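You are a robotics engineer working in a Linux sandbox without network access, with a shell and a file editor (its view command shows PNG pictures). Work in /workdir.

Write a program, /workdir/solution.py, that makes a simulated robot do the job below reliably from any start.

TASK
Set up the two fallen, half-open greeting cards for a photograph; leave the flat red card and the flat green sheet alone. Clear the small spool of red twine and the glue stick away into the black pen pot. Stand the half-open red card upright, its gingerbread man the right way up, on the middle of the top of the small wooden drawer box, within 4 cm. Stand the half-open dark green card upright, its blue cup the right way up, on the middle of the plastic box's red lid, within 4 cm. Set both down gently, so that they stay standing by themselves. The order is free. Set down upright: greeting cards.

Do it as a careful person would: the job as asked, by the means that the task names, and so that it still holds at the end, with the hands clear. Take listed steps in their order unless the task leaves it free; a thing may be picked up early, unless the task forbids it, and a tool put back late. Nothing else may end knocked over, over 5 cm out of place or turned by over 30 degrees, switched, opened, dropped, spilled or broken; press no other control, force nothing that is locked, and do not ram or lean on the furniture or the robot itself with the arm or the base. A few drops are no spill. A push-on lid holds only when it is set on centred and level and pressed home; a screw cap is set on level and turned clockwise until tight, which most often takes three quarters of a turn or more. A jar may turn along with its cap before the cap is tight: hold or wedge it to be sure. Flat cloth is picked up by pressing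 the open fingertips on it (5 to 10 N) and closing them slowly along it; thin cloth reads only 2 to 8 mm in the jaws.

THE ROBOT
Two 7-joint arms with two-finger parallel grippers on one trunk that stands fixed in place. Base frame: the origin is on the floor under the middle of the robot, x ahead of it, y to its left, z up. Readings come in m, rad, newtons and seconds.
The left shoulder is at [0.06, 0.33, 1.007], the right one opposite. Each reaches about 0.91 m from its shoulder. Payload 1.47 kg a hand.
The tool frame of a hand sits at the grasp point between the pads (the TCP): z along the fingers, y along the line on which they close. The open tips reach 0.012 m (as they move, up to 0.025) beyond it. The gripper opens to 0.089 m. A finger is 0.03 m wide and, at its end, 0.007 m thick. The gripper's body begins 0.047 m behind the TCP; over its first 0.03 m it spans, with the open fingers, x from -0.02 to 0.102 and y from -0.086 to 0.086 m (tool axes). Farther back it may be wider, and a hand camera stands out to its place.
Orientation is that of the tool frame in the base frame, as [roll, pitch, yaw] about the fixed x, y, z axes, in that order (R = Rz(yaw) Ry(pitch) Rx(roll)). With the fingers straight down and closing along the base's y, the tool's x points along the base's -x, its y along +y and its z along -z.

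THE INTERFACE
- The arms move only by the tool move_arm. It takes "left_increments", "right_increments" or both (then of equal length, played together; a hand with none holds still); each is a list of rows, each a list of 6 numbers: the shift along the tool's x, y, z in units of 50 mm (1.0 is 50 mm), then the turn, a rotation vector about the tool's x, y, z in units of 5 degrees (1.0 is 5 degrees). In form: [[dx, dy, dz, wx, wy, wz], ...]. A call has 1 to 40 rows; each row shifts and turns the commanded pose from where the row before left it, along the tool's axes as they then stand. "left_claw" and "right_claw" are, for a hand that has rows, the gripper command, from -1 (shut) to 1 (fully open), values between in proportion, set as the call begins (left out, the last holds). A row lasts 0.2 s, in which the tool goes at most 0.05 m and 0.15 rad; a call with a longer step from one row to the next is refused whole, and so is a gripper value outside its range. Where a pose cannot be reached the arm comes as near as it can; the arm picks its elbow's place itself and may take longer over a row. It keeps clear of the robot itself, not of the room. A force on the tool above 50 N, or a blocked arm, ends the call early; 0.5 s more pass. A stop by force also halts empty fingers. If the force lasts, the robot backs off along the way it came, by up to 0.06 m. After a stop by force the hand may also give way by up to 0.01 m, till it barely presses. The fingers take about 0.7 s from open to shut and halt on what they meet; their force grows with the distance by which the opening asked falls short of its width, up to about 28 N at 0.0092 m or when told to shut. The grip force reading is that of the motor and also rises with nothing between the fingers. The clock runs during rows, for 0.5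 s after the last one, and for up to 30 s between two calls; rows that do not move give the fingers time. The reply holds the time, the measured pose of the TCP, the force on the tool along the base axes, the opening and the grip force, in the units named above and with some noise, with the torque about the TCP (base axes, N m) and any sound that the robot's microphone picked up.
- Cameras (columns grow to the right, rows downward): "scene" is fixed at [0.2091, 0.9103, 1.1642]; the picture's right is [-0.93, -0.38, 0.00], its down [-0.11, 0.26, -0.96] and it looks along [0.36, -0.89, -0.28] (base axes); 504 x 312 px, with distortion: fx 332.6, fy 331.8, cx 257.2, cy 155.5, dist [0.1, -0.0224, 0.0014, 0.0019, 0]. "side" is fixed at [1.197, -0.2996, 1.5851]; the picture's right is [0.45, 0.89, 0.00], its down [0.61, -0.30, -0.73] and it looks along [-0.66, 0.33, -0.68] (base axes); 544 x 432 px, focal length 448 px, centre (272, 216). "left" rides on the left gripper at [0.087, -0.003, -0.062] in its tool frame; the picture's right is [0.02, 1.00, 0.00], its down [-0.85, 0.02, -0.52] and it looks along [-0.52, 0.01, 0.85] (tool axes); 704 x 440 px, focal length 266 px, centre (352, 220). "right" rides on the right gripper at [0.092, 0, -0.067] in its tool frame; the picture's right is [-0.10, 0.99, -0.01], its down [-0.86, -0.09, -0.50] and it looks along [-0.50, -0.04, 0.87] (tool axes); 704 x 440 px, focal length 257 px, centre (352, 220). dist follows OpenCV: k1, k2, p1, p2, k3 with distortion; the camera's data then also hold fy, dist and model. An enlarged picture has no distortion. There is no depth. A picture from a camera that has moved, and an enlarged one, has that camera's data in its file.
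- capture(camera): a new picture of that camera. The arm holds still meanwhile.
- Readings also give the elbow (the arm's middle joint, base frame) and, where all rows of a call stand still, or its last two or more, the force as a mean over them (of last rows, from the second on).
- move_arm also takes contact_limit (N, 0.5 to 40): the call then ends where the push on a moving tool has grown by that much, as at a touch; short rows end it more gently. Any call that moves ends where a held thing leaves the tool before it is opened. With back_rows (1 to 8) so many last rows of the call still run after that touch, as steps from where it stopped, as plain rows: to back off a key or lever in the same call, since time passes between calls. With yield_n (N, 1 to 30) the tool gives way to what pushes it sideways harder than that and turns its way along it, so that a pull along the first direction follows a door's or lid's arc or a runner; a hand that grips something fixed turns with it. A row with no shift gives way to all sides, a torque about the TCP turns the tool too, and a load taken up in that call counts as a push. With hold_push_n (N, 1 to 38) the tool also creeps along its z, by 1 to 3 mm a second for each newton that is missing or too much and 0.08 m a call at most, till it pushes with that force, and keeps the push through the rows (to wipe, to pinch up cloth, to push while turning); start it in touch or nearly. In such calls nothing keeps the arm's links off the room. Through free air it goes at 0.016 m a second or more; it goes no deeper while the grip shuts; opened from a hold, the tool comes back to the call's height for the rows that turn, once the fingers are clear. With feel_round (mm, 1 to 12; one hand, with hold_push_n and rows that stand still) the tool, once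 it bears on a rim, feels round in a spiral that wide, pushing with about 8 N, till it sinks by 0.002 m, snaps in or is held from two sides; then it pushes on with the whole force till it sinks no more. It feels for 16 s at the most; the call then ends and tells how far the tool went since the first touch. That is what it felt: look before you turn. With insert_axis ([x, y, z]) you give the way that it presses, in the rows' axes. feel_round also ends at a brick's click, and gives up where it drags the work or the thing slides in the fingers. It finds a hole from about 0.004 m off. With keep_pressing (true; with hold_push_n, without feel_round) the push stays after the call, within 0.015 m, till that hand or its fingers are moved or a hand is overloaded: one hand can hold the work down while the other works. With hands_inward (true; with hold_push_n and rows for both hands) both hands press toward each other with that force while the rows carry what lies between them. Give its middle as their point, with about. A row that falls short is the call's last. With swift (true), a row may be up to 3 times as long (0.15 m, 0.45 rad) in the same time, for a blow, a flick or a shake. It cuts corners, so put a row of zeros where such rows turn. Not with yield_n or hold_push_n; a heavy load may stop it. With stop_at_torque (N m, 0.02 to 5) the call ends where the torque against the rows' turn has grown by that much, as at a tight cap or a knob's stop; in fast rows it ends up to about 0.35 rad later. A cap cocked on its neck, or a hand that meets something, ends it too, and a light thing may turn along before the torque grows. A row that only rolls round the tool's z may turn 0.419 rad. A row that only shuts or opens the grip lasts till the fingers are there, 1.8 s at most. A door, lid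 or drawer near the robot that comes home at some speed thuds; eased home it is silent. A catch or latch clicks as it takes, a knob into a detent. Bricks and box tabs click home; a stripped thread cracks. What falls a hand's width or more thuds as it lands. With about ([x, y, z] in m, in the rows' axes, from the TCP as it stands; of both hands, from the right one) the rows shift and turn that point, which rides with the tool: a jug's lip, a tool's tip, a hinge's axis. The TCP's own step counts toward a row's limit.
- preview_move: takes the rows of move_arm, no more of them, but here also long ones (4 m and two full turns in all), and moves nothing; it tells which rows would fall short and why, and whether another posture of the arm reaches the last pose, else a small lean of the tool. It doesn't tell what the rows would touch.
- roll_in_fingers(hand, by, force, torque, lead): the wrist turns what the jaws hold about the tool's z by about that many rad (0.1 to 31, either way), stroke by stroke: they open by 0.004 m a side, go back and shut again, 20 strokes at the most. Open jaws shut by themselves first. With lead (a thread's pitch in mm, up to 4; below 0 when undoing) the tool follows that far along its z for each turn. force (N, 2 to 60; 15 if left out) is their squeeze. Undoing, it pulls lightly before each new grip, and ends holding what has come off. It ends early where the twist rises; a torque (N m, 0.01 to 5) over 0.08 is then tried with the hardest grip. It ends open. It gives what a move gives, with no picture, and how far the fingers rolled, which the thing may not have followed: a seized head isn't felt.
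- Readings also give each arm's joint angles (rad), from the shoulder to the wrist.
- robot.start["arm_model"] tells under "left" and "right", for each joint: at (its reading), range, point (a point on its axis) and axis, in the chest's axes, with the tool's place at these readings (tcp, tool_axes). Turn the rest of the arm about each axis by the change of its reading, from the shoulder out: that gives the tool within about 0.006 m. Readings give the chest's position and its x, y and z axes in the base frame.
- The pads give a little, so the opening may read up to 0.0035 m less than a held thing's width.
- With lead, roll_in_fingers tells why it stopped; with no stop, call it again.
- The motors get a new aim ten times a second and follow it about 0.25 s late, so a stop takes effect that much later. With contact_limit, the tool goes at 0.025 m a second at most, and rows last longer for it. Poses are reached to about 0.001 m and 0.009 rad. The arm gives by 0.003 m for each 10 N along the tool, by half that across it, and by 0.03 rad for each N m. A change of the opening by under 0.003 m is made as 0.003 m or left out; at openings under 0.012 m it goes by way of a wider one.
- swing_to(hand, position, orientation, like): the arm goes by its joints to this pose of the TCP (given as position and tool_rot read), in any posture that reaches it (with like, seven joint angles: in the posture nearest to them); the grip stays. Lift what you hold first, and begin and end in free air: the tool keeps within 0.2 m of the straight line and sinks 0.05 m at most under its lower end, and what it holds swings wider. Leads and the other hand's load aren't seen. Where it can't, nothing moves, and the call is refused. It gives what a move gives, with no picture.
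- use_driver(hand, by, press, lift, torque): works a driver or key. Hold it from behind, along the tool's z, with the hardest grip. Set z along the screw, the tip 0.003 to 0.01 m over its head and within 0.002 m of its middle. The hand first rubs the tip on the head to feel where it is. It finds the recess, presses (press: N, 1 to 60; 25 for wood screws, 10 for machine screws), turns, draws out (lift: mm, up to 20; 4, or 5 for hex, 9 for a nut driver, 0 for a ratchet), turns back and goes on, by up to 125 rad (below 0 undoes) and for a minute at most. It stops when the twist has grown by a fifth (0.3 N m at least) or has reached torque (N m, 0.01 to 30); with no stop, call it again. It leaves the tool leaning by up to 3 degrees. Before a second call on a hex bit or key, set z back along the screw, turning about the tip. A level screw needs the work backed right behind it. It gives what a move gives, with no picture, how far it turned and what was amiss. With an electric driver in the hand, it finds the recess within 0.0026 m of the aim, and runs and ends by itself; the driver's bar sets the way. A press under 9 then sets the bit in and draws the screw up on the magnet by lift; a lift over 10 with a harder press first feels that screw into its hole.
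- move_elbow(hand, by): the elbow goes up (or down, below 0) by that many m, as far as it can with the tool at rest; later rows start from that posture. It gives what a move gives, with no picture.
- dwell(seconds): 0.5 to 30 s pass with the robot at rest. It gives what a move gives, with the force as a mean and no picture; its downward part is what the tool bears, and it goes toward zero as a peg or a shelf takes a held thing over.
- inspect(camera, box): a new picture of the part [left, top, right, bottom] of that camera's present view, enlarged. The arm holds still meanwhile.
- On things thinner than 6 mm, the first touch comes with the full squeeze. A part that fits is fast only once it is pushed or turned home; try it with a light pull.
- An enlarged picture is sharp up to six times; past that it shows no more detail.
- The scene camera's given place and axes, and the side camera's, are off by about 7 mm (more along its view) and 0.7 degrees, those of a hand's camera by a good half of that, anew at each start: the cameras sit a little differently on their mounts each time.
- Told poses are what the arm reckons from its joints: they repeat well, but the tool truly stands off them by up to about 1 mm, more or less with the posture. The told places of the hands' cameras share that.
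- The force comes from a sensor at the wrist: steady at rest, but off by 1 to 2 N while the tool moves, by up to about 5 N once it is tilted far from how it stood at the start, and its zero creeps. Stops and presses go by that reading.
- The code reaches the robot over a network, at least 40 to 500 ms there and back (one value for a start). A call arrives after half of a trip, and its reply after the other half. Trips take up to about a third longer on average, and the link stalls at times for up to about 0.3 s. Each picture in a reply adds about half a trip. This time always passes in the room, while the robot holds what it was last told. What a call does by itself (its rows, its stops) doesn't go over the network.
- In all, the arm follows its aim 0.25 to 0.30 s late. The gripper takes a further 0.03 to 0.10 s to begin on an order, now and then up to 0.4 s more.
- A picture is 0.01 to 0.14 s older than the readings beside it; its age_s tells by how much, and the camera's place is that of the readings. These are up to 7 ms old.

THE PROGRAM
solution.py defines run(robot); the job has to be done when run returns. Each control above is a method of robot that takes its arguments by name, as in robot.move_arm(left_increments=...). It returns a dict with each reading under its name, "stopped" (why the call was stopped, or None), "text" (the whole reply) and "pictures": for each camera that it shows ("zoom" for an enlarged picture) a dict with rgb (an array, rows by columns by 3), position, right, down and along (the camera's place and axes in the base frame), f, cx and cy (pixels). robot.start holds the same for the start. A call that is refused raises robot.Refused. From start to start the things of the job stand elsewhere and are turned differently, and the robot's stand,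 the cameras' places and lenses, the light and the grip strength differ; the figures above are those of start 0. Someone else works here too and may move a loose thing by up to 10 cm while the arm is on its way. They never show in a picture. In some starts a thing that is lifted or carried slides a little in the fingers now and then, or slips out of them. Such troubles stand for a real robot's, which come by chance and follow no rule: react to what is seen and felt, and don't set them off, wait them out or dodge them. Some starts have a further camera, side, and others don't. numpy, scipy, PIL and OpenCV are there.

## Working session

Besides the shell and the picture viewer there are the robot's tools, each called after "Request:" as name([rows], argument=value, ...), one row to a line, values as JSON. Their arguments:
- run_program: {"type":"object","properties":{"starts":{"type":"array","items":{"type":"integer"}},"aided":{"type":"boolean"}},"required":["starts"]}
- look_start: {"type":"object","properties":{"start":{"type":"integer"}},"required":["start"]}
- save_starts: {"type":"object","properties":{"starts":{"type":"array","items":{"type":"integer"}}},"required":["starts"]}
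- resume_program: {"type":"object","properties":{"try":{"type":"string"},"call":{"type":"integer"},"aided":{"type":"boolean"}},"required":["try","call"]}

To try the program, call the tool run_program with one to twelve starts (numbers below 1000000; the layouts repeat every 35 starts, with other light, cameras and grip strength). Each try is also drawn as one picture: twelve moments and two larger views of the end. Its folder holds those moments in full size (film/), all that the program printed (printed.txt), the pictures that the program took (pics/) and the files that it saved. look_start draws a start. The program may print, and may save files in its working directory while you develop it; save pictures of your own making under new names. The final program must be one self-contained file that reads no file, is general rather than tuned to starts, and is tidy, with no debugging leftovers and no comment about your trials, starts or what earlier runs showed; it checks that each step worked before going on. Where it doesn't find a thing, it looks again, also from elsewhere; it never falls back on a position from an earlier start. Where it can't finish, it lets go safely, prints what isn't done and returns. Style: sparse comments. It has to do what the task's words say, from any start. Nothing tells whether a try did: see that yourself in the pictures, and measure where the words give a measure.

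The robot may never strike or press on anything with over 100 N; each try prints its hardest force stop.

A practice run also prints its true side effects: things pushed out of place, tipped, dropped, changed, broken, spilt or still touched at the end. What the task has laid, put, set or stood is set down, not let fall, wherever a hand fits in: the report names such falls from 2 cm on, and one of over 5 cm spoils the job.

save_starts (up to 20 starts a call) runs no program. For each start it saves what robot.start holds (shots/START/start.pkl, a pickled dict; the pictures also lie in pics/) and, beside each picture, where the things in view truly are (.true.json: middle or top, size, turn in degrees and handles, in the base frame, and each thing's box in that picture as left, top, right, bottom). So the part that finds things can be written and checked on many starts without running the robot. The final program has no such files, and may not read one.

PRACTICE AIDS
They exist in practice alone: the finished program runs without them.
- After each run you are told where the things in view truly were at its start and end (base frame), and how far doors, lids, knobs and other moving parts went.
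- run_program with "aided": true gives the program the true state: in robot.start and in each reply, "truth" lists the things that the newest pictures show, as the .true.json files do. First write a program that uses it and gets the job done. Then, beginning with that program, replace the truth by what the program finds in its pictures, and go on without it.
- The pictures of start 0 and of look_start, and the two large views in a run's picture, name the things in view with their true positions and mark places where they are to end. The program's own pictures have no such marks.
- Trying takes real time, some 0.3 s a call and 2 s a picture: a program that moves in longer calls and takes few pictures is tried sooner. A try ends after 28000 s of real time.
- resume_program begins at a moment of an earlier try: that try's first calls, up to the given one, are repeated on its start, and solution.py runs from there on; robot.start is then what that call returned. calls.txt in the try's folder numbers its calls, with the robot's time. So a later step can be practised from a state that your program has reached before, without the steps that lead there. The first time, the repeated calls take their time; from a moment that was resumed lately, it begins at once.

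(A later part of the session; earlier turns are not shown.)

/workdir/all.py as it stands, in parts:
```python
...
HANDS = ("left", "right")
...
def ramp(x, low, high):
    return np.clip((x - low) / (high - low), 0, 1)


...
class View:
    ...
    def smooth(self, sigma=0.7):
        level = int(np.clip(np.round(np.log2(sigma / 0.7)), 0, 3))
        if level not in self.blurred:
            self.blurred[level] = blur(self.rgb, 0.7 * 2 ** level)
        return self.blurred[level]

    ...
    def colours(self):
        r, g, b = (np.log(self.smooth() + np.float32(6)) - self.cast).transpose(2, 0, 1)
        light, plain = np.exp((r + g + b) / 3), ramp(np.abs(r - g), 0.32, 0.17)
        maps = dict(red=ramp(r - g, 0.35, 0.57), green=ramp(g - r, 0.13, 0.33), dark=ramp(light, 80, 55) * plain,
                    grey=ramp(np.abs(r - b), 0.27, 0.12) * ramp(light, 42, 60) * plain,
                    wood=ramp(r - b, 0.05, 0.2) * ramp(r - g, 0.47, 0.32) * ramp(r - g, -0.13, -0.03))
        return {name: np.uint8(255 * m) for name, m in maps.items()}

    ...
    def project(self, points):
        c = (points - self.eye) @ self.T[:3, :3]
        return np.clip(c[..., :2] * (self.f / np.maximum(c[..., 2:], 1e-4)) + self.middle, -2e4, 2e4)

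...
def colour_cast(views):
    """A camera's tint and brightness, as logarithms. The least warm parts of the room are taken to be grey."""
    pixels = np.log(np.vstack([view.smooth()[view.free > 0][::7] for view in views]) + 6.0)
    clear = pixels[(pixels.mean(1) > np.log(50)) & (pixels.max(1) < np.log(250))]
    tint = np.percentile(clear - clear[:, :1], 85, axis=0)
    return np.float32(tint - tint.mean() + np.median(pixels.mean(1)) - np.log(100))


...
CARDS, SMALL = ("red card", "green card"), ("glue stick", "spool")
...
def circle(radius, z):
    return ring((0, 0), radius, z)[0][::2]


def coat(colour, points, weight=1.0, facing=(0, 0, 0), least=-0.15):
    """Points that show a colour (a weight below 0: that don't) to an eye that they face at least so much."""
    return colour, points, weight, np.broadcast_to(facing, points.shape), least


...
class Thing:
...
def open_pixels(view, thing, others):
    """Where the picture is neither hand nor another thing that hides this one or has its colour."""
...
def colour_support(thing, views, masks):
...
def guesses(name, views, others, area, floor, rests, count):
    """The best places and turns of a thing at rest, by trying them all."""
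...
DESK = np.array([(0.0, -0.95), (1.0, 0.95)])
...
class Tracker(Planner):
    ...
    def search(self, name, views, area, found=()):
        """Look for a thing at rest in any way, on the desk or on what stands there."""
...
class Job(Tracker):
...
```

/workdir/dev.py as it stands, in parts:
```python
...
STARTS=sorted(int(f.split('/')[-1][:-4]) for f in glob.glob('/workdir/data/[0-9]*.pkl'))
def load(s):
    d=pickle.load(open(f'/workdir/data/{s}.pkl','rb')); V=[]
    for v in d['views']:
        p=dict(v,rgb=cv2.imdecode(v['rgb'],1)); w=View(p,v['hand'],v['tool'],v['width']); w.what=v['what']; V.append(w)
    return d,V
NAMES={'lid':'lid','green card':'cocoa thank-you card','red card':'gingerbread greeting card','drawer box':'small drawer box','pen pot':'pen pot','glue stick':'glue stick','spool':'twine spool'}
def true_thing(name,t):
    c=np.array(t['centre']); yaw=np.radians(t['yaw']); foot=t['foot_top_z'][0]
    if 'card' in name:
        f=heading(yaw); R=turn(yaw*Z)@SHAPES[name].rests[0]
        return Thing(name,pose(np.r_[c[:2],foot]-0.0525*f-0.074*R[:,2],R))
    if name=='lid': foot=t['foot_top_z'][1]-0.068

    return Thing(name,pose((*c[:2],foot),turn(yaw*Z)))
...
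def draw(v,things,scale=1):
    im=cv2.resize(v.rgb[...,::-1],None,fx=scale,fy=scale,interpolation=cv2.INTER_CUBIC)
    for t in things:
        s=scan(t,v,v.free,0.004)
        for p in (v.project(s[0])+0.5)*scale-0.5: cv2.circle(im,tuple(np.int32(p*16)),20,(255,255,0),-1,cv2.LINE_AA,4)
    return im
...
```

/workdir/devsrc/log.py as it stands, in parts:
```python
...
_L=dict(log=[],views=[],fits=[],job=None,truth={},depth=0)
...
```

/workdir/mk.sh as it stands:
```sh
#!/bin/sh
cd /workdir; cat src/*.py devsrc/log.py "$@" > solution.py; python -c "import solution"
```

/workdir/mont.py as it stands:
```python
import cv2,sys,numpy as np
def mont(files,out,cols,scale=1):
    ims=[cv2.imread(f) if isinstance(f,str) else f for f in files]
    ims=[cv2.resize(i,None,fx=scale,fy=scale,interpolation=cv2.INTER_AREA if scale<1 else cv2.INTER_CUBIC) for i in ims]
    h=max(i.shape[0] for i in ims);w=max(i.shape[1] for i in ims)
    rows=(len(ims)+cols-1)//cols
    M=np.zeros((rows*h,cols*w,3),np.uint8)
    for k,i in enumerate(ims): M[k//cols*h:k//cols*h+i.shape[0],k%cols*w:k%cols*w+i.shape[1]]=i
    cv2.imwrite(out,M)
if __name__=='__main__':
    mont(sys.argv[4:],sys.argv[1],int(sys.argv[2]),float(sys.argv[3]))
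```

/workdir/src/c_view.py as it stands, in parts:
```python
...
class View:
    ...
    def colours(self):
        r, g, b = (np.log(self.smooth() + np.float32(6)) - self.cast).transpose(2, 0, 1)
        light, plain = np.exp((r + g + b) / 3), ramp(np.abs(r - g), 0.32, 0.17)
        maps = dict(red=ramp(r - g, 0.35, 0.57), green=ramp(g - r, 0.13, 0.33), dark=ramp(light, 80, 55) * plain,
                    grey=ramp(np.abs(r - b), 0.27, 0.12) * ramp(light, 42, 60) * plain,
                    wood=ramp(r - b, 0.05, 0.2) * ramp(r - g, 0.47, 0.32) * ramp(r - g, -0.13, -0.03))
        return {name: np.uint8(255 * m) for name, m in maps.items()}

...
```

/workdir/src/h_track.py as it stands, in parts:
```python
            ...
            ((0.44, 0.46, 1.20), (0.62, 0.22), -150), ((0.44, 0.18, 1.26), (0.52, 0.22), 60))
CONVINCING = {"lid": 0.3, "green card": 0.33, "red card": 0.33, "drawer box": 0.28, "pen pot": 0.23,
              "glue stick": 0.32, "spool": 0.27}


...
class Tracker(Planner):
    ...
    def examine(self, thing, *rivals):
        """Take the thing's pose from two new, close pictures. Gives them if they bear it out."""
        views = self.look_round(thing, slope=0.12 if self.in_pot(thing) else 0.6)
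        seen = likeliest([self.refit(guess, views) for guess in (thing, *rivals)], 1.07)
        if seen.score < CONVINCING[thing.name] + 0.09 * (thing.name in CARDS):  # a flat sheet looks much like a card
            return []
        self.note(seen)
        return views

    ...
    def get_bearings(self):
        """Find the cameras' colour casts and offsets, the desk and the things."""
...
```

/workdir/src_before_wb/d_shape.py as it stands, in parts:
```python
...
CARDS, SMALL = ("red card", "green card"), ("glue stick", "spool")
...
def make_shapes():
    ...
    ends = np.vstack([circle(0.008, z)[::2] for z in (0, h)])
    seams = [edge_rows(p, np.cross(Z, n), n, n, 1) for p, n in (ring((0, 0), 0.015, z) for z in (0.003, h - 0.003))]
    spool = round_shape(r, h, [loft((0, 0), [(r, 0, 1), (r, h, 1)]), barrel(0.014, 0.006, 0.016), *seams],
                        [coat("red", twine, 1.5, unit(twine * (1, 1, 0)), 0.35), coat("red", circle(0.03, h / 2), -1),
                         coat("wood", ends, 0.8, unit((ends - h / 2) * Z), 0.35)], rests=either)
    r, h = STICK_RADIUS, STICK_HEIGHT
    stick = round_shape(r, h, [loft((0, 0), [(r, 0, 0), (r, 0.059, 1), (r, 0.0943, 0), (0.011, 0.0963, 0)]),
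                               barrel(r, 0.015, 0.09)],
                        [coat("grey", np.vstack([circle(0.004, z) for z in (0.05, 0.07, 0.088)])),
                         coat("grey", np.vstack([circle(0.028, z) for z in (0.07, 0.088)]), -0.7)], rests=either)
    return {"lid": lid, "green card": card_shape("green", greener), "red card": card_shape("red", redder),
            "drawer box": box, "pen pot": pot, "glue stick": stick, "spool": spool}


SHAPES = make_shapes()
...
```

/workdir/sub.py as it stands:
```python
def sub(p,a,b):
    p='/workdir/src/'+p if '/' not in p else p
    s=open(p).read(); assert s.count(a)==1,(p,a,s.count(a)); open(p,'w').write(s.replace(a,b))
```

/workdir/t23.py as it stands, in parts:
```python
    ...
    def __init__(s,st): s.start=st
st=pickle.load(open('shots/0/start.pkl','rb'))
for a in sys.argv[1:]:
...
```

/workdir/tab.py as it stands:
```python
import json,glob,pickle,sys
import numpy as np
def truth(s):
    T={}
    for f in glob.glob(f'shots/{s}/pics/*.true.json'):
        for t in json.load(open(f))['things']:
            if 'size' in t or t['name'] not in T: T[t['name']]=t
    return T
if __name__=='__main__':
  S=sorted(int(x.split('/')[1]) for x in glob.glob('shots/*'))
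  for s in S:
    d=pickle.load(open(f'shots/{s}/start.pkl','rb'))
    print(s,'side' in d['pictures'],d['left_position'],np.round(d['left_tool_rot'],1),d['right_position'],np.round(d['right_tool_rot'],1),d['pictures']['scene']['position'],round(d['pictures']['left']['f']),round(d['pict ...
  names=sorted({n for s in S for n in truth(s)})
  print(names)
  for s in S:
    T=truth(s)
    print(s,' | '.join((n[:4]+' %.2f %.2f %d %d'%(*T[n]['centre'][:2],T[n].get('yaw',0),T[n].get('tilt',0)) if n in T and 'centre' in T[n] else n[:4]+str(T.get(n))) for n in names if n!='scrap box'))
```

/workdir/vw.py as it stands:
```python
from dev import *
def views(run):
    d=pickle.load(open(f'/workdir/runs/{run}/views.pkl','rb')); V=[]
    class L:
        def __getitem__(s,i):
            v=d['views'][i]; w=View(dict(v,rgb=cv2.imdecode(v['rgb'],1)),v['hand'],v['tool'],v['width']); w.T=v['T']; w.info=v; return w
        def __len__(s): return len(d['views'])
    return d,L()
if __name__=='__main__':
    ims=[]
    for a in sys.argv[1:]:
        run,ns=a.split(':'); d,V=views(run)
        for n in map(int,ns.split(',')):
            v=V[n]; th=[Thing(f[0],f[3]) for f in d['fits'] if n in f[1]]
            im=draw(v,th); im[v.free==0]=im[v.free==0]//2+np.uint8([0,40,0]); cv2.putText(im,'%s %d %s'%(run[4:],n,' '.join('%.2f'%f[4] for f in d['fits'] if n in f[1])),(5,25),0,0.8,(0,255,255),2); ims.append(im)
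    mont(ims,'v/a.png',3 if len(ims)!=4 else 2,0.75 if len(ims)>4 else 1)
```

View /workdir/v/a.png

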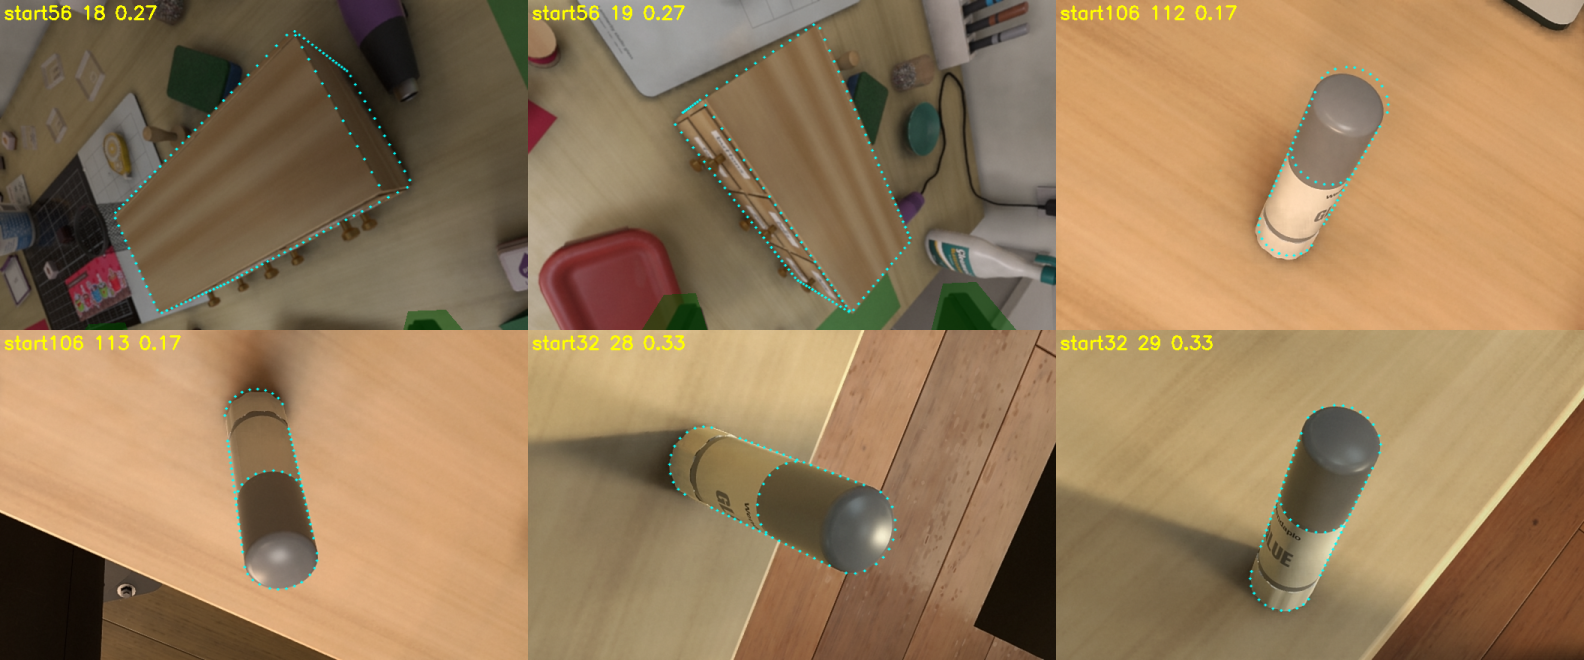

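```bash
cd /workdir && python - <<'E'
from sub import sub
sub('d_shape.py','for z in (0.05, 0.07, 0.088)]))','for z in (0.05, 0.075, 0.088, 0.093)]))')
sub('h_track.py','''CONVINCING = {"lid": 0.3, "green card": 0.33, "red card": 0.33, "drawer box": 0.28, "pen pot": 0.23,
              "glue stick": 0.32, "spool": 0.27}
''','''# The least score that bears out a known thing, and a newly found one: a flat sheet looks much like a card.
CONVINCING = {"lid": 0.3, "green card": 0.33, "red card": 0.33, "drawer box": 0.28, "pen pot": 0.23,
              "glue stick": 0.32, "spool": 0.27}
CONVINCING_ANEW = {**CONVINCING, "green card": 0.42, "red card": 0.42, "drawer box": 0.22, "glue stick": 0.29}
''')
sub('h_track.py','''        if seen.score < CONVINCING[thing.name] + 0.09 * (thing.name in CARDS):  # a flat sheet looks much like a card
''','''        if seen.score < CONVINCING_ANEW[thing.name]:
''')
E
cat > t33.py <<'E'
# the overview search under an extra colour cast: score of the true thing against the best false one
from dev import *
from tab import truth
class Fake:
    def __init__(s,st): s.start=st
out={n:[] for n in SHAPES}
for s in STARTS[int(sys.argv[1])::2]:
    rng=np.random.default_rng(s); d,V=load(s); V=[v for v in V if v.what in (None,'overview','survey')][:12] or V[:12]
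    gain={h:np.exp(rng.normal(0,0.07,3)+rng.normal(0,0.1)) for h in HANDS}
    for v in V: v.rgb=np.uint8(np.clip(v.rgb*gain[v.hand],0,255))
    P=Job(Fake(pickle.load(open(f'shots/{s}/start.pkl','rb')))); T=truth(s); P.overview=lambda:V
    def choose(name,found):
        c=true_thing(name,T[NAMES[name]]).centre; near=[np.linalg.norm(t.centre-c)<0.03 for t in found]
        out[name].append((max([0]+[t.score for t,n in zip(found,near) if n]),max([0]+[t.score for t,n in zip(found,near) if not n]),s)); return [V[0]]
    P.choose=choose; P.get_bearings()
pickle.dump(out,open(f'/tmp/o{sys.argv[1]}.pkl','wb'))
E
export OMP_NUM_THREADS=1 OPENBLAS_NUM_THREADS=1; (timeout 1500 python t33.py 0 & timeout 1500 python t33.py 1; wait); python - <<'E'
import pickle
a,b=[pickle.load(open(f'/tmp/o{i}.pkl','rb')) for i in (0,1)]
for n in a:
    X=sorted(a[n]+b[n],key=lambda r:r[0]-r[1]); print(n,len(X),*['%.2f/%.2f(%d)'%r for r in X[:6]])
E
```

```text
lid 14 0.53/0.22(18) 0.48/0.15(7) 0.51/0.17(30) 0.51/0.15(15) 0.46/0.11(1) 0.45/0.09(9)
green card 14 0.43/0.20(1) 0.51/0.25(5) 0.49/0.21(4) 0.50/0.21(9) 0.54/0.26(0) 0.53/0.23(24)
red card 14 0.59/0.45(33) 0.62/0.44(15) 0.55/0.28(0) 0.47/0.10(1) 0.57/0.12(24) 0.57/0.12(4)
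drawer box 14 0.37/0.17(0) 0.37/0.18(5) 0.40/0.18(18) 0.36/0.13(1) 0.39/0.16(7) 0.42/0.18(34)
pen pot 14 0.38/0.14(4) 0.39/0.14(1) 0.45/0.18(18) 0.43/0.16(15) 0.46/0.17(5) 0.44/0.13(0)
glue stick 14 0.00/0.18(7) 0.41/0.29(30) 0.35/0.21(0) 0.39/0.24(24) 0.37/0.18(21) 0.40/0.21(15)
spool 14 0.00/0.16(1) 0.41/0.21(24) 0.43/0.22(9) 0.43/0.20(4) 0.44/0.20(33) 0.47/0.21(7)
```

```bash
cd /workdir && cat > t34.py <<'E'
from dev import *
from tab import truth
d,V=load(7); print([v.what for v in V][:16]); T=truth(7); t=true_thing('glue stick',T['glue stick']); print(t.centre)
ims=[]
for v in V[:12]:
    u=v.project(t.centre)
    if 0<u[0]<704 and 0<u[1]<440:
        ims.append(cv2.warpAffine(draw(v,[t]),np.array([[2.,0,150-2*u[0]],[0,2.,150-2*u[1]]]),(300,300)))
mont(ims,'v/a.png',4,1)
E
python t34.py; grep -h -E -e '-> glu' runs/*_start7/log.txt | cut -c1-130 | tail -3
```

```text
[None, None, 'twine spool', 'pen pot', 'glue stick', None, None, 'glue stick', 'small drawer box', None, 'twine spool', None, 'twine spool', 'pen pot', 'glue stick', 'gingerbread greeting card']
[0.553  0.295  0.8125]
 111.5  -> glu 0.38 [0.55 0.3  0.81] glu 0.17 [0.78 0.11 0.81] glu 0.16 [0.57 0.86 0.81] taken cpu 0.3
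```

View /workdir/v/a.png

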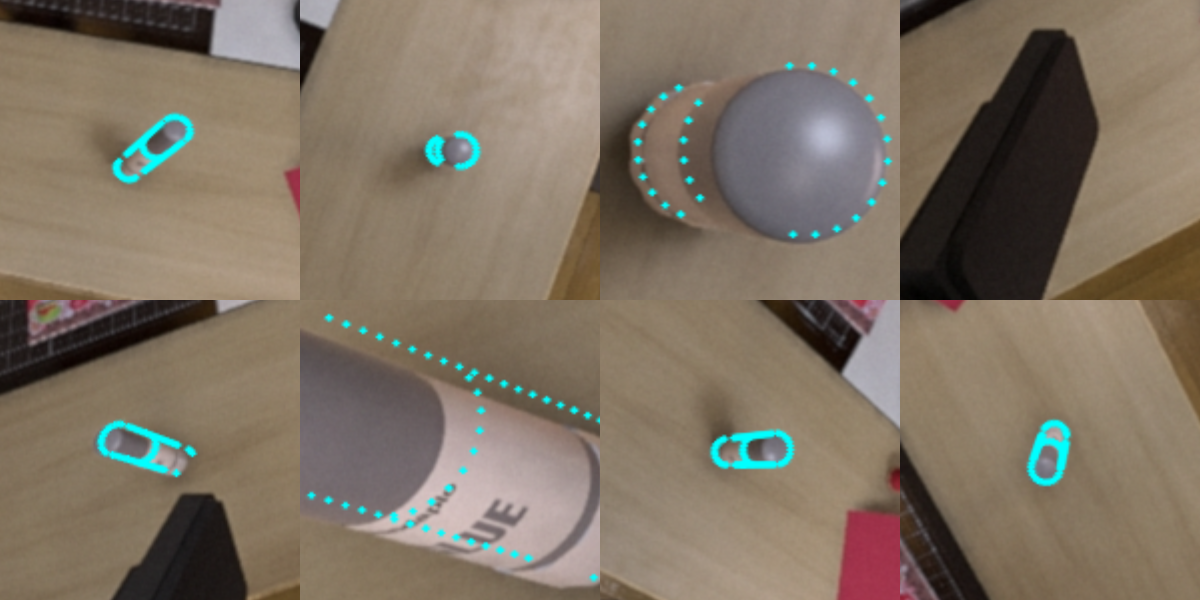

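```bash
cd /workdir && cat > t35.py <<'E'
# rank of the true stick among the guesses, its overview score and close-up colour support, for several greys
from vw import *
import os
G=[(0.27,0.12,999),(0.2,0.06,999),(0.2,0.06,130),(0.24,0.09,130),(0.24,0.09,110)]
def grey(v,hi,lo,top):
    r,g,b=(np.log(v.smooth()+np.float32(6))-v.cast).transpose(2,0,1); light=np.exp((r+g+b)/3)
    v.colours['grey']=np.uint8(255*ramp(np.abs(r-b),hi,lo)*ramp(light,42,60)*ramp(np.abs(r-g),0.32,0.17)*ramp(light,top+40,top))
seen=set(); runs=[]
for run in sorted(os.listdir('runs'),reverse=True):
    if run[:3]>='015' and run[4:] not in seen and os.path.exists(f'runs/{run}/views.pkl'): seen.add(run[4:]); runs.append(run)
out=[]
for run in runs[int(sys.argv[1])::2]:
    d,V=views(run); D=d['views']; F=[f for f in d['fits'] if f[0]=='glue stick' and len(f[1])==2]
    if not F or any(D[i]['what'] for i in range(12)): continue
    f=F[0]; O=[V[i] for i in range(12)]; C=[V[n] for n in f[1]]; t=Thing(f[0],f[3]); info=C[0].info
    casts={h:colour_cast([o for o in O if o.hand==h]) for h in HANDS}
    off={h:next(np.linalg.inv(V[i].told)@D[i]['T'] for i in range(len(D)-1,0,-1) if D[i]['hand']==h) for h in HANDS}
    for v in O: v.T=v.told@off[v.hand]
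    for v in O+C: v.cast=casts[v.hand]
    others=[Thing(n,T) for n,T in info['things'].items() if n not in SMALL]; row=[]
    for g in G:
        for v in O+C: grey(v,*g)
        gs=guesses('glue stick',O,others,DESK,info['desk'],t.shape.rests[:1],40)
        rank=next((k for k,x in enumerate(gs) if np.linalg.norm(x.centre-t.centre)<0.015),40)
        row.append((rank,*[colour_support(t,W,[open_pixels(v,t,others) for v in W]) for W in (O,C)]))
    out.append((run,row))
pickle.dump(out,open(f'/tmp/o{sys.argv[1]}.pkl','wb'))
E
cat > t35b.py <<'E'
import pickle,numpy as np
a=sum([pickle.load(open(f'/tmp/o{i}.pkl','rb')) for i in (0,1)],[]); A=np.array([r[1] for r in a]); print(len(a))
for k in range(A.shape[1]): print(k,'rank',np.sort(A[:,k,0])[-7:].astype(int),a[A[:,k,0].argmax()][0],'over',np.round(np.sort(A[:,k,1])[:4],2),'close',np.round(np.sort(A[:,k,2])[:5],2))
E
export OMP_NUM_THREADS=1 OPENBLAS_NUM_THREADS=1; (timeout 1500 python t35.py 0 & timeout 1500 python t35.py 1; wait); python t35b.py
```

```text
41
0 rank [ 0  0  0  0  2  4 16] 019_start7 over [0.68 0.69 0.72 0.78] close [0.54 0.69 0.74 0.75 0.78]
1 rank [ 0  0  0  1  1 16 24] 027_start108 over [0.32 0.33 0.35 0.37] close [0.09 0.22 0.28 0.4  0.44]
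2 rank [ 0  0  0  0  5 10 23] 019_start6 over [0.3  0.3  0.31 0.33] close [0.09 0.23 0.28 0.42 0.44]
3 rank [ 0  0  0  0  4 11 40] 019_start6 over [0.53 0.53 0.55 0.56] close [0.35 0.5  0.57 0.63 0.66]
4 rank [ 0  0  0  0  1  2 40] 019_start6 over [0.35 0.37 0.39 0.4 ] close [0.33 0.43 0.45 0.52 0.58]
```

```bash
cd /workdir && python - <<'E'
s=open('t35.py').read()
s=s.replace("G=[(0.27,0.12,999),(0.2,0.06,999),(0.2,0.06,130),(0.24,0.09,130),(0.24,0.09,110)]","""def sk(zs,zb,w): return [coat("grey", np.vstack([circle(0.004, z) for z in zs])), coat("grey", np.vstack([circle(0.028, z) for z in zb]), w)]
A=(0.05,0.075,0.088,0.093); B=(0.075,0.088,0.092,0.094)
G=[(0.24,0.09,sk(A,(0.07,0.088),-0.7)),(0.27,0.12,sk(A,(0.07,0.088),-1)),(0.27,0.08,sk(B,(0.07,0.088),-0.7)),(0.27,0.08,sk(B,(0.07,0.088),-1)),(0.3,0.05,sk(B,(0.07,0.088),-0.9))]""")
s=s.replace("*ramp(light,top+40,top))","); SHAPES['glue stick'].skin=top")
open('t35.py','w').write(s)
E
export OMP_NUM_THREADS=1 OPENBLAS_NUM_THREADS=1; (timeout 1500 python t35.py 0 & timeout 1500 python t35.py 1; wait); python t35b.py
```

```text
41
0 rank [ 0  0  0  1  3 12 24] 019_start7 over [0.54 0.56 0.63 0.65] close [0.34 0.49 0.54 0.62 0.7 ]
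1 rank [ 0  0  1  1 19 40 40] 019_start7 over [0.54 0.57 0.6  0.69] close [0.52 0.56 0.68 0.68 0.69]
2 rank [ 0  1  1  3 15 40 40] 019_start7 over [0.4  0.43 0.53 0.54] close [0.45 0.5  0.56 0.63 0.68]
3 rank [ 0  2  3  5 40 40 40] 019_start7 over [0.34 0.37 0.46 0.5 ] close [0.42 0.42 0.53 0.61 0.62]
4 rank [ 0  1  2  4 33 40 40] 019_start7 over [0.42 0.45 0.52 0.55] close [0.48 0.48 0.58 0.62 0.65]
```

```bash
cd /workdir && python - <<'E'
import pickle
a=sum([pickle.load(open(f'/tmp/o{i}.pkl','rb')) for i in (0,1)],[])
bad=[r[0] for r in a if max(x[0] for x in r[1])>10]; print([(r[0],[x[0] for x in r[1]]) for r in a if r[0] in bad])
from vw import *
ims=[]
for run in bad:
    d,V=views(run); D=d['views']; f=[f for f in d['fits'] if f[0]=='glue stick' and len(f[1])==2][0]; t=Thing(f[0],f[3]); O=[V[i] for i in range(12)]
    casts={h:colour_cast([o for o in O if o.hand==h]) for h in HANDS}; print(run,casts,t.centre,f[4])
    v=min(O,key=lambda v:np.linalg.norm(v.project(t.centre)-(352,170))); v.cast=casts[v.hand]
    ims+=[v.rgb[...,::-1],cv2.cvtColor(v.colours['grey'],8)]
mont(ims[::2]+ims[1::2],'v/a.png',3,0.7)
E
```

```text
[('019_start7', [24, 40, 40, 40, 40]), ('027_start108', [12, 40, 40, 40, 40]), ('019_start6', [3, 19, 15, 40, 33])]
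019_start7 {'left': array([ 0.09310767, -0.01281135, -0.06289658], dtype=float32), 'right': array([-0.05051164, -0.13357824, -0.21617876], dtype=float32)} [0.55373366 0.29491042 0.81308187] 0.5918472813374521
027_start108 {'left': array([ 0.17994536,  0.10583739, -0.01299226], dtype=float32), 'right': array([ 0.16228947,  0.08381786, -0.03838122], dtype=float32)} [0.49297549 0.25136502 0.80618493] 0.5669573997333199
019_start6 {'left': array([-0.06715772, -0.10663653, -0.2137612 ], dtype=float32), 'right': array([ 0.01585923,  0.02318527, -0.07031847], dtype=float32)} [0.56158976 0.19327717 0.8090176 ] 0.49630440041522744
```

View /workdir/v/a.png

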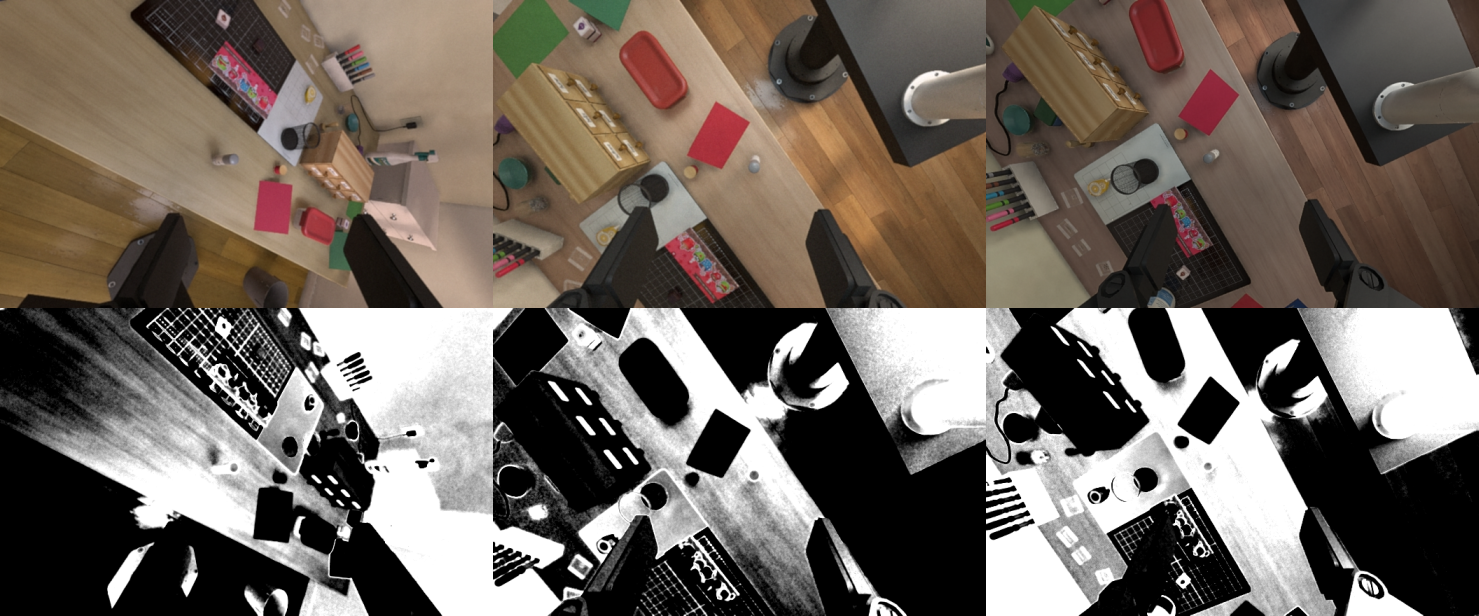

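```bash
cd /workdir && python - <<'E'
import re
s=open('t35.py').read()
s=re.sub(r"\nG=.*\n","\nG=[(0.25,0.0,sk(A,(0.07,0.088),-0.7)),(0.3,-0.1,sk(A,(0.07,0.088),-0.7)),(0.25,-0.1,sk(B,(0.07,0.088),-0.7)),(0.3,-0.05,sk(B,(0.07,0.088),-0.7)),(0.27,0.03,sk(A,(0.07,0.088),-0.5)),(0.3,-0.05,sk(A,(0.07,0.088),-0.5))]\n",s)
s=s.replace("ramp(np.abs(r-b),hi,lo)","ramp(r-b,hi,lo)")
open('t35.py','w').write(s)
E
export OMP_NUM_THREADS=1 OPENBLAS_NUM_THREADS=1; (timeout 1500 python t35.py 0 & timeout 1500 python t35.py 1; wait); python t35b.py
```

```text
41
0 rank [0 0 0 0 0 0 0] 027_start111 over [0.79 0.81 0.82 0.86] close [0.77 0.85 0.86 0.88 0.89]
1 rank [0 0 0 0 0 0 0] 027_start111 over [0.82 0.83 0.84 0.86] close [0.81 0.86 0.87 0.88 0.89]
2 rank [0 0 0 0 0 0 0] 027_start111 over [0.85 0.85 0.87 0.88] close [0.83 0.89 0.89 0.9  0.91]
3 rank [0 0 0 0 0 0 0] 027_start111 over [0.8  0.81 0.82 0.85] close [0.79 0.85 0.85 0.87 0.87]
4 rank [0 0 0 0 0 0 0] 027_start111 over [0.83 0.84 0.85 0.89] close [0.81 0.88 0.88 0.89 0.9 ]
5 rank [0 0 0 0 0 0 0] 027_start111 over [0.86 0.86 0.87 0.89] close [0.85 0.89 0.9  0.9  0.91]
```

```bash
cd /workdir && python - <<'E'
from sub import sub
sub('c_view.py','grey=ramp(np.abs(r - b), 0.27, 0.12)','grey=ramp(r - b, 0.3, -0.05)')
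sub('d_shape.py','for z in (0.07, 0.088)]), -0.7)','for z in (0.07, 0.088)]), -0.6)')
sub('h_track.py',''', "drawer box": 0.22, "glue stick": 0.29}''',''', "drawer box": 0.22}''')
E
cat > t36.py <<'E'
# whole overview search on recorded runs with an extra cast: true score against the best false one
from vw import *
import os
class Fake:
    def __init__(s,st): s.start=st
seen=set(); runs=[]; out={n:[] for n in SHAPES}
for run in sorted(os.listdir('runs'),reverse=True):
    if run[:3]>=sys.argv[2] and run[4:] not in seen and os.path.exists(f'runs/{run}/views.pkl'): seen.add(run[4:]); runs.append(run)
for run in runs[int(sys.argv[1])::2]:
    d,V=views(run); D=d['views']; s=int(run[9:]); rng=np.random.default_rng(s)
    if len(D)<30 or any(D[i]['what'] for i in range(12)): continue
    O=[V[i] for i in range(12)]; gain={h:np.exp(rng.normal(0,0.05,3)+rng.normal(0,0.1)) for h in HANDS}
    for v in O: v.rgb=np.uint8(np.clip(v.rgb*gain[v.hand],0,255))
    P=Job(Fake(pickle.load(open('shots/0/start.pkl','rb')))); P.overview=lambda:O
    def choose(name,found):
        c=next(Thing(name,f[3]).centre for f in d['fits'] if f[0]==name and len(f[1])==2 and (f[4]>CONVINCING_ANEW[name] or name=='glue stick'))
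        near=[np.linalg.norm(t.centre-c)<0.03 for t in found]
        out[name].append((max([0]+[t.score for t,n in zip(found,near) if n]),max([0]+[t.score for t,n in zip(found,near) if not n]),s,(near+[True]).index(True))); return [O[0]]
    P.choose=choose; P.get_bearings()
pickle.dump(out,open(f'/tmp/o{sys.argv[1]}.pkl','wb'))
E
cat > t36b.py <<'E'
import pickle
a,b=[pickle.load(open(f'/tmp/o{i}.pkl','rb')) for i in (0,1)]
for n in a:
    X=sorted(a[n]+b[n],key=lambda r:r[0]-r[1]); print(n,len(X),*['%.2f/%.2f(%d)'%r[:3] for r in X[:5]],'ranks',sorted(r[3] for r in X)[-5:])
E
export OMP_NUM_THREADS=1 OPENBLAS_NUM_THREADS=1; (timeout 1500 python t36.py 0 015 & timeout 1500 python t36.py 1 015; wait); python t36b.py
```

```text
lid 41 0.49/0.25(108) 0.50/0.25(46) 0.47/0.22(3) 0.53/0.22(57) 0.48/0.17(7) ranks [0, 0, 0, 0, 0]
green card 41 0.42/0.20(1) 0.44/0.21(107) 0.45/0.20(56) 0.49/0.24(106) 0.45/0.20(47) ranks [0, 0, 0, 0, 0]
red card 41 0.52/0.43(111) 0.59/0.50(6) 0.60/0.50(50) 0.59/0.47(103) 0.56/0.43(7) ranks [0, 0, 0, 0, 0]
drawer box 41 0.37/0.23(56) 0.36/0.21(108) 0.33/0.16(3) 0.37/0.20(110) 0.36/0.17(35) ranks [0, 0, 0, 0, 0]
pen pot 41 0.34/0.16(46) 0.37/0.15(109) 0.38/0.16(4) 0.36/0.13(39) 0.41/0.18(32) ranks [0, 0, 0, 0, 0]
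glue stick 41 0.39/0.30(50) 0.31/0.19(7) 0.34/0.21(51) 0.42/0.28(47) 0.36/0.21(108) ranks [0, 0, 0, 0, 0]
spool 41 0.00/0.19(1) 0.00/0.11(106) 0.35/0.19(51) 0.47/0.26(57) 0.42/0.21(24) ranks [0, 0, 0, 8, 8]
```

```bash
cd /workdir && for r in 027_start111 024_start50 027_start103; do grep -m1 -e '-> red' runs/$r/log.txt | cut -c1-130; done; grep -h -E 'fit (red|green) card \[[0-9]+, [0-9]+\]' runs/0{19,2[0-7]}*/log.txt -H | python -c "
import sys,re,collections
b=collections.defaultdict(float)
for l in sys.stdin:
    m=re.search(r'runs/(\w+)/.*fit (\w+) card (\[.*?\]) \S+/(\S+)',l); k=m.group(2),m.group(1),m.group(3); b[k]=max(b[k],float(m.group(4)))
for c in ('red','green'): print(c,len([k for k in b if k[0]==c]),[(v,k[1][1:3]+k[1][9:]) for k,v in sorted(b.items(),key=lambda x:x[1]) if k[0]==c and 0.2<v<0.6])
"
```

```text
  81.8  -> red 0.52 [0.5  0.07 0.77] red 0.43 [0.74 0.74 0.78] red 0.07 [0.75 0.32 0.78] taken cpu 0.4
  77.4  -> red 0.60 [0.49 0.1  0.77] red 0.50 [0.66 0.8  0.78] red 0.12 [0.6  0.83 0.78] taken cpu 0.4
  79.8  -> red 0.60 [0.5  0.07 0.78] red 0.47 [0.79 0.72 0.78] red 0.07 [0.76 0.29 0.78] taken cpu 0.5
red 179 [(0.22, '2317'), (0.28, '2527'), (0.3, '2527'), (0.37, '2527'), (0.56, '2214')]
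green 170 [(0.27, '2311'), (0.28, '219'), (0.28, '2311'), (0.29, '2312'), (0.3, '2312'), (0.37, '2532'), (0.49, '2437'), (0.52, '195'), (0.54, '2223'), (0.54, '2613'), (0.57, '2534'), (0.58, '2214'), (0.59, '2228')]
```

```bash
cd /workdir && cat > devsrc/flat.py <<'E'


class _Stop(Exception): pass
_choose=Tracker.choose
def choose(self,name,found):
    if name in CARDS:
        best=max(found,key=lambda t:t.score); rest=[t for t in found if np.linalg.norm(t.centre-best.centre)>0.12]
        print(name,'%.2f'%best.score,'decoy %.2f'%max([0]+[t.score for t in rest]),bool(_choose(self,name,rest)),[round(float(f[4]),2) for f in _L['fits'] if f[0]==name])
    if name=='red card': raise _Stop
    return _choose(self,name,found)
Tracker.choose=choose
def work(self):
    with suppress(_Stop): self.get_bearings()
Job.work=work
E
./mk.sh devsrc/flat.py
```

```text
(no output)
```

Request:
run_program(starts=[6,50,103], aided=true)

```text
start 6: the program ran to its end; ended at 88 s after 43 calls; force stops 0; side effects: none; picture: runs/028_start6/film.png
truly, at the start (base frame, m): twine spool middle [0.615, 0.094, 0.775], turned -91.0 degrees; pen pot middle [0.782, 0.134, 0.815], turned -155.0 degrees; glue stick middle [0.562, 0.193, 0.808], turned -68.0 degrees; gingerbread greeting card middle [0.503, 0.062, 0.788], turned -68.0 degrees; small drawer box middle [0.762, -0.144, 0.823], turned -82.0 degrees; cocoa thank-you card middle [0.505, -0.384, 0.788], turned -66.0 degrees; lid middle [0.523, -0.138, 0.819], turned -101.0 degrees; scrap box middle [0.523, -0.138, 0.79], turned -101.0 degrees
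truly, at the end (base frame, m): twine spool middle [0.615, 0.094, 0.775], turned -91.0 degrees; pen pot middle [0.782, 0.134, 0.815], turned -155.0 degrees; glue stick middle [0.562, 0.193, 0.808], turned -68.0 degrees; gingerbread greeting card middle [0.503, 0.062, 0.788], turned -68.0 degrees; small drawer box middle [0.762, -0.144, 0.823], turned -82.0 degrees; cocoa thank-you card middle [0.505, -0.384, 0.788], turned -66.0 degrees; lid middle [0.523, -0.138, 0.819], turned -101.0 degrees; ink pad lid middle [0.864, 0.49, 0.772], turned -74.0 degrees; front of the card base middle [0.722, 0.782, 0.76], turned to -0.0 degrees (shut 0.0, open 178.0); folded red card base middle [0.722, 0.782, 0.76], turned -69.0 degrees; tag with embossing powder middle [0.599, 0.776, 0.76], turned -74.0 degrees; white plastic tub middle [1.004, 0.551, 0.812], turned -93.0 degrees; paper coffee filter middle [1.004, 0.551, 0.809], turned -91.0 degrees; cocoa card middle [0.775, 0.335, 0.767], turned -89.0 degrees; ink pad middle [0.909, 0.369, 0.774], turned -87.0 degrees; stamp press lid middle [1.004, 0.733, 0.771], turned to -1.2 degrees (shut 0.0, open 186.0)
truly, parts that move: pull tab slides from 0 (shut) to 12 (open) mm: 0 at the start, 0 to 0 on the way, 0 at the end; buttons drawer slides from 0 (shut) to 95 (open) mm: 0 at the start, 0 to 0 on the way, 0 at the end; bells drawer slides from 0 (shut) to 95 (open) mm: 0 at the start, 0 to 0 on the way, 0 at the end; foam drawer slides from 0 (shut) to 95 (open) mm: 0 at the start, 0 to 0 on the way, 0 at the end; gems drawer slides from 0 (shut) to 95 (open) mm: 0 at the start, 0 to 0 on the way, 0 at the end; twine drawer slides from 0 (shut) to 95 (open) mm: 0 at the start, 0 to 0 on the way, 0 at the end; spare drawer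 slides from 0 (shut) to 95 (open) mm: 0 at the start, 0 to 0 on the way, 0 at the end; glass cleaner spray trigger turns from 0 (shut) to 20 (open) degrees: -0 at the start, -0 to -0 on the way, -0 at the end
green card 0.55 decoy 0.22 False [0.29, 0.29, 0.12, 0.29, 0.29, 0.12]
red card 0.58 decoy 0.49 False [0.25, 0.26, 0.12]

start 50: the program ran to its end; ended at 78 s after 47 calls; force stops 0; side effects: none; picture: runs/028_start50/film.png
truly, at the start (base frame, m): twine spool middle [0.603, 0.141, 0.777], turned -85.0 degrees; pen pot middle [0.757, 0.218, 0.817], turned -60.0 degrees; glue stick middle [0.608, 0.246, 0.81], turned -45.0 degrees; gingerbread greeting card middle [0.494, 0.098, 0.789], turned -62.0 degrees; small drawer box middle [0.768, -0.08, 0.825], turned -80.0 degrees; cocoa thank-you card middle [0.54, -0.345, 0.789], turned -61.0 degrees; lid middle [0.542, -0.088, 0.821], turned -104.0 degrees; scrap box middle [0.542, -0.088, 0.792], turned -104.0 degrees
truly, at the end (base frame, m): twine spool middle [0.603, 0.141, 0.777], turned -85.0 degrees; pen pot middle [0.757, 0.218, 0.817], turned -60.0 degrees; glue stick middle [0.608, 0.246, 0.81], turned -45.0 degrees; gingerbread greeting card middle [0.494, 0.098, 0.789], turned -62.0 degrees; small drawer box middle [0.768, -0.08, 0.825], turned -80.0 degrees; cocoa thank-you card middle [0.54, -0.345, 0.789], turned -61.0 degrees; lid middle [0.542, -0.088, 0.821], turned -104.0 degrees; front of the card base middle [0.641, 0.837, 0.762], turned to -0.0 degrees (shut 0.0, open 178.0); folded red card base middle [0.641, 0.837, 0.762], turned -59.0 degrees; tag with embossing powder middle [0.435, 0.853, 0.762], turned -55.0 degrees; ink pad lid middle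 [0.813, 0.558, 0.774], turned -69.0 degrees; tag with a heart outline middle [0.464, 0.962, 0.762], turned -85.0 degrees; cocoa card middle [0.739, 0.396, 0.769], turned -83.0 degrees; small enamel dot middle [0.614, 1.007, 0.763], turned -85.0 degrees; white plastic tub middle [0.947, 0.633, 0.814], turned -87.0 degrees; small enamel dot middle [0.625, 1.008, 0.763], turned -85.0 degrees
truly, parts that move: pull tab slides from 0 (shut) to 12 (open) mm: 0 at the start, 0 to 0 on the way, 0 at the end; buttons drawer slides from 0 (shut) to 95 (open) mm: 0 at the start, 0 to 0 on the way, 0 at the end; bells drawer slides from 0 (shut) to 95 (open) mm: 0 at the start, 0 to 0 on the way, 0 at the end; foam drawer slides from 0 (shut) to 95 (open) mm: 0 at the start, 0 to 0 on the way, 0 at the end; twine drawer slides from 0 (shut) to 95 (open) mm: 0 at the start, 0 to 0 on the way, 0 at the end; gems drawer slides from 0 (shut) to 95 (open) mm: 0 at the start, 0 to 0 on the way, 0 at the end; spare drawer slides from 0 (shut) to 95 (open) mm: 0 at the start, 0 to 0 on the way, 0 at the end; glass cleaner spray trigger turns from 0 (shut) to 20 (open) degrees: -0 at the start, -0 to -0 on the way, -0 at the end
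green card 0.54 decoy 0.24 False [0.3, 0.29, 0.12, 0.29, 0.29, 0.12]
red card 0.60 decoy 0.49 False [0.25, 0.27, 0.13, 0.03, 0.04, 0.02]

start 103: the program ran to its end; ended at 79 s after 43 calls; force stops 0; side effects: none; picture: runs/028_start103/film.png
truly, at the start (base frame, m): twine spool middle [0.602, 0.082, 0.778], turned -96.0 degrees; pen pot middle [0.807, 0.072, 0.818], turned 71.0 degrees; glue stick middle [0.406, 0.068, 0.811], turned -133.0 degrees; gingerbread greeting card middle [0.498, 0.065, 0.791], turned -79.0 degrees; small drawer box middle [0.717, -0.162, 0.826], turned -96.0 degrees; cocoa thank-you card middle [0.444, -0.382, 0.791], turned -72.0 degrees; lid middle [0.51, -0.132, 0.822], turned -107.0 degrees; scrap box middle [0.51, -0.132, 0.793], turned -107.0 degrees
truly, at the end (base frame, m): twine spool middle [0.602, 0.082, 0.778], turned -96.0 degrees; pen pot middle [0.807, 0.072, 0.818], turned 71.0 degrees; glue stick middle [0.406, 0.068, 0.811], turned -133.0 degrees; gingerbread greeting card middle [0.498, 0.065, 0.791], turned -79.0 degrees; small drawer box middle [0.717, -0.162, 0.826], turned -96.0 degrees; cocoa thank-you card middle [0.444, -0.382, 0.791], turned -72.0 degrees; lid middle [0.51, -0.132, 0.822], turned -107.0 degrees; tag with embossing powder middle [0.619, 0.764, 0.763], turned -121.0 degrees; front of the card base middle [0.78, 0.757, 0.763], turned to -0.0 degrees (shut 0.0, open 178.0); folded red card base middle [0.78, 0.757, 0.763], turned -75.0 degrees; ink pad lid middle [0.889, 0.451, 0.775], turned -80.0 degrees; cocoa card middle [0.785, 0.306, 0.77], turned -94.0 degrees; stamp press lid middle [0.997, 0.703, 0.774], turned to -1.2 degrees (shut 0.0, open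 186.0); white plastic tub middle [1.035, 0.497, 0.815], turned -98.0 degrees; hinged stamp press middle [1.002, 0.707, 0.771], turned -49.0 degrees; tag with a heart outline middle [0.626, 0.915, 0.763], turned -96.0 degrees
truly, parts that move: pull tab slides from 0 (shut) to 12 (open) mm: 0 at the start, 0 to 0 on the way, 0 at the end; buttons drawer slides from 0 (shut) to 95 (open) mm: 0 at the start, 0 to 0 on the way, 0 at the end; bells drawer slides from 0 (shut) to 95 (open) mm: 0 at the start, 0 to 0 on the way, 0 at the end; foam drawer slides from 0 (shut) to 95 (open) mm: 0 at the start, 0 to 0 on the way, 0 at the end; gems drawer slides from 0 (shut) to 95 (open) mm: 0 at the start, 0 to 0 on the way, 0 at the end; twine drawer slides from 0 (shut) to 95 (open) mm: 0 at the start, 0 to 0 on the way, 0 at the end; spare drawer slides from 0 (shut) to 95 (open) mm: 0 at the start, 0 to 0 on the way, 0 at the end; glass cleaner spray trigger turns from 0 (shut) to 20 (open) degrees: -0 at the start, -0 to -0 on the way, -0 at the end
green card 0.57 decoy 0.21 False [0.08, 0.07, 0.04]
red card 0.60 decoy 0.42 False [0.21, 0.21, 0.09, 0.15, 0.22, 0.1]
```

```bash
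cd /workdir && ./mk.sh
```

```text
(no output)
```

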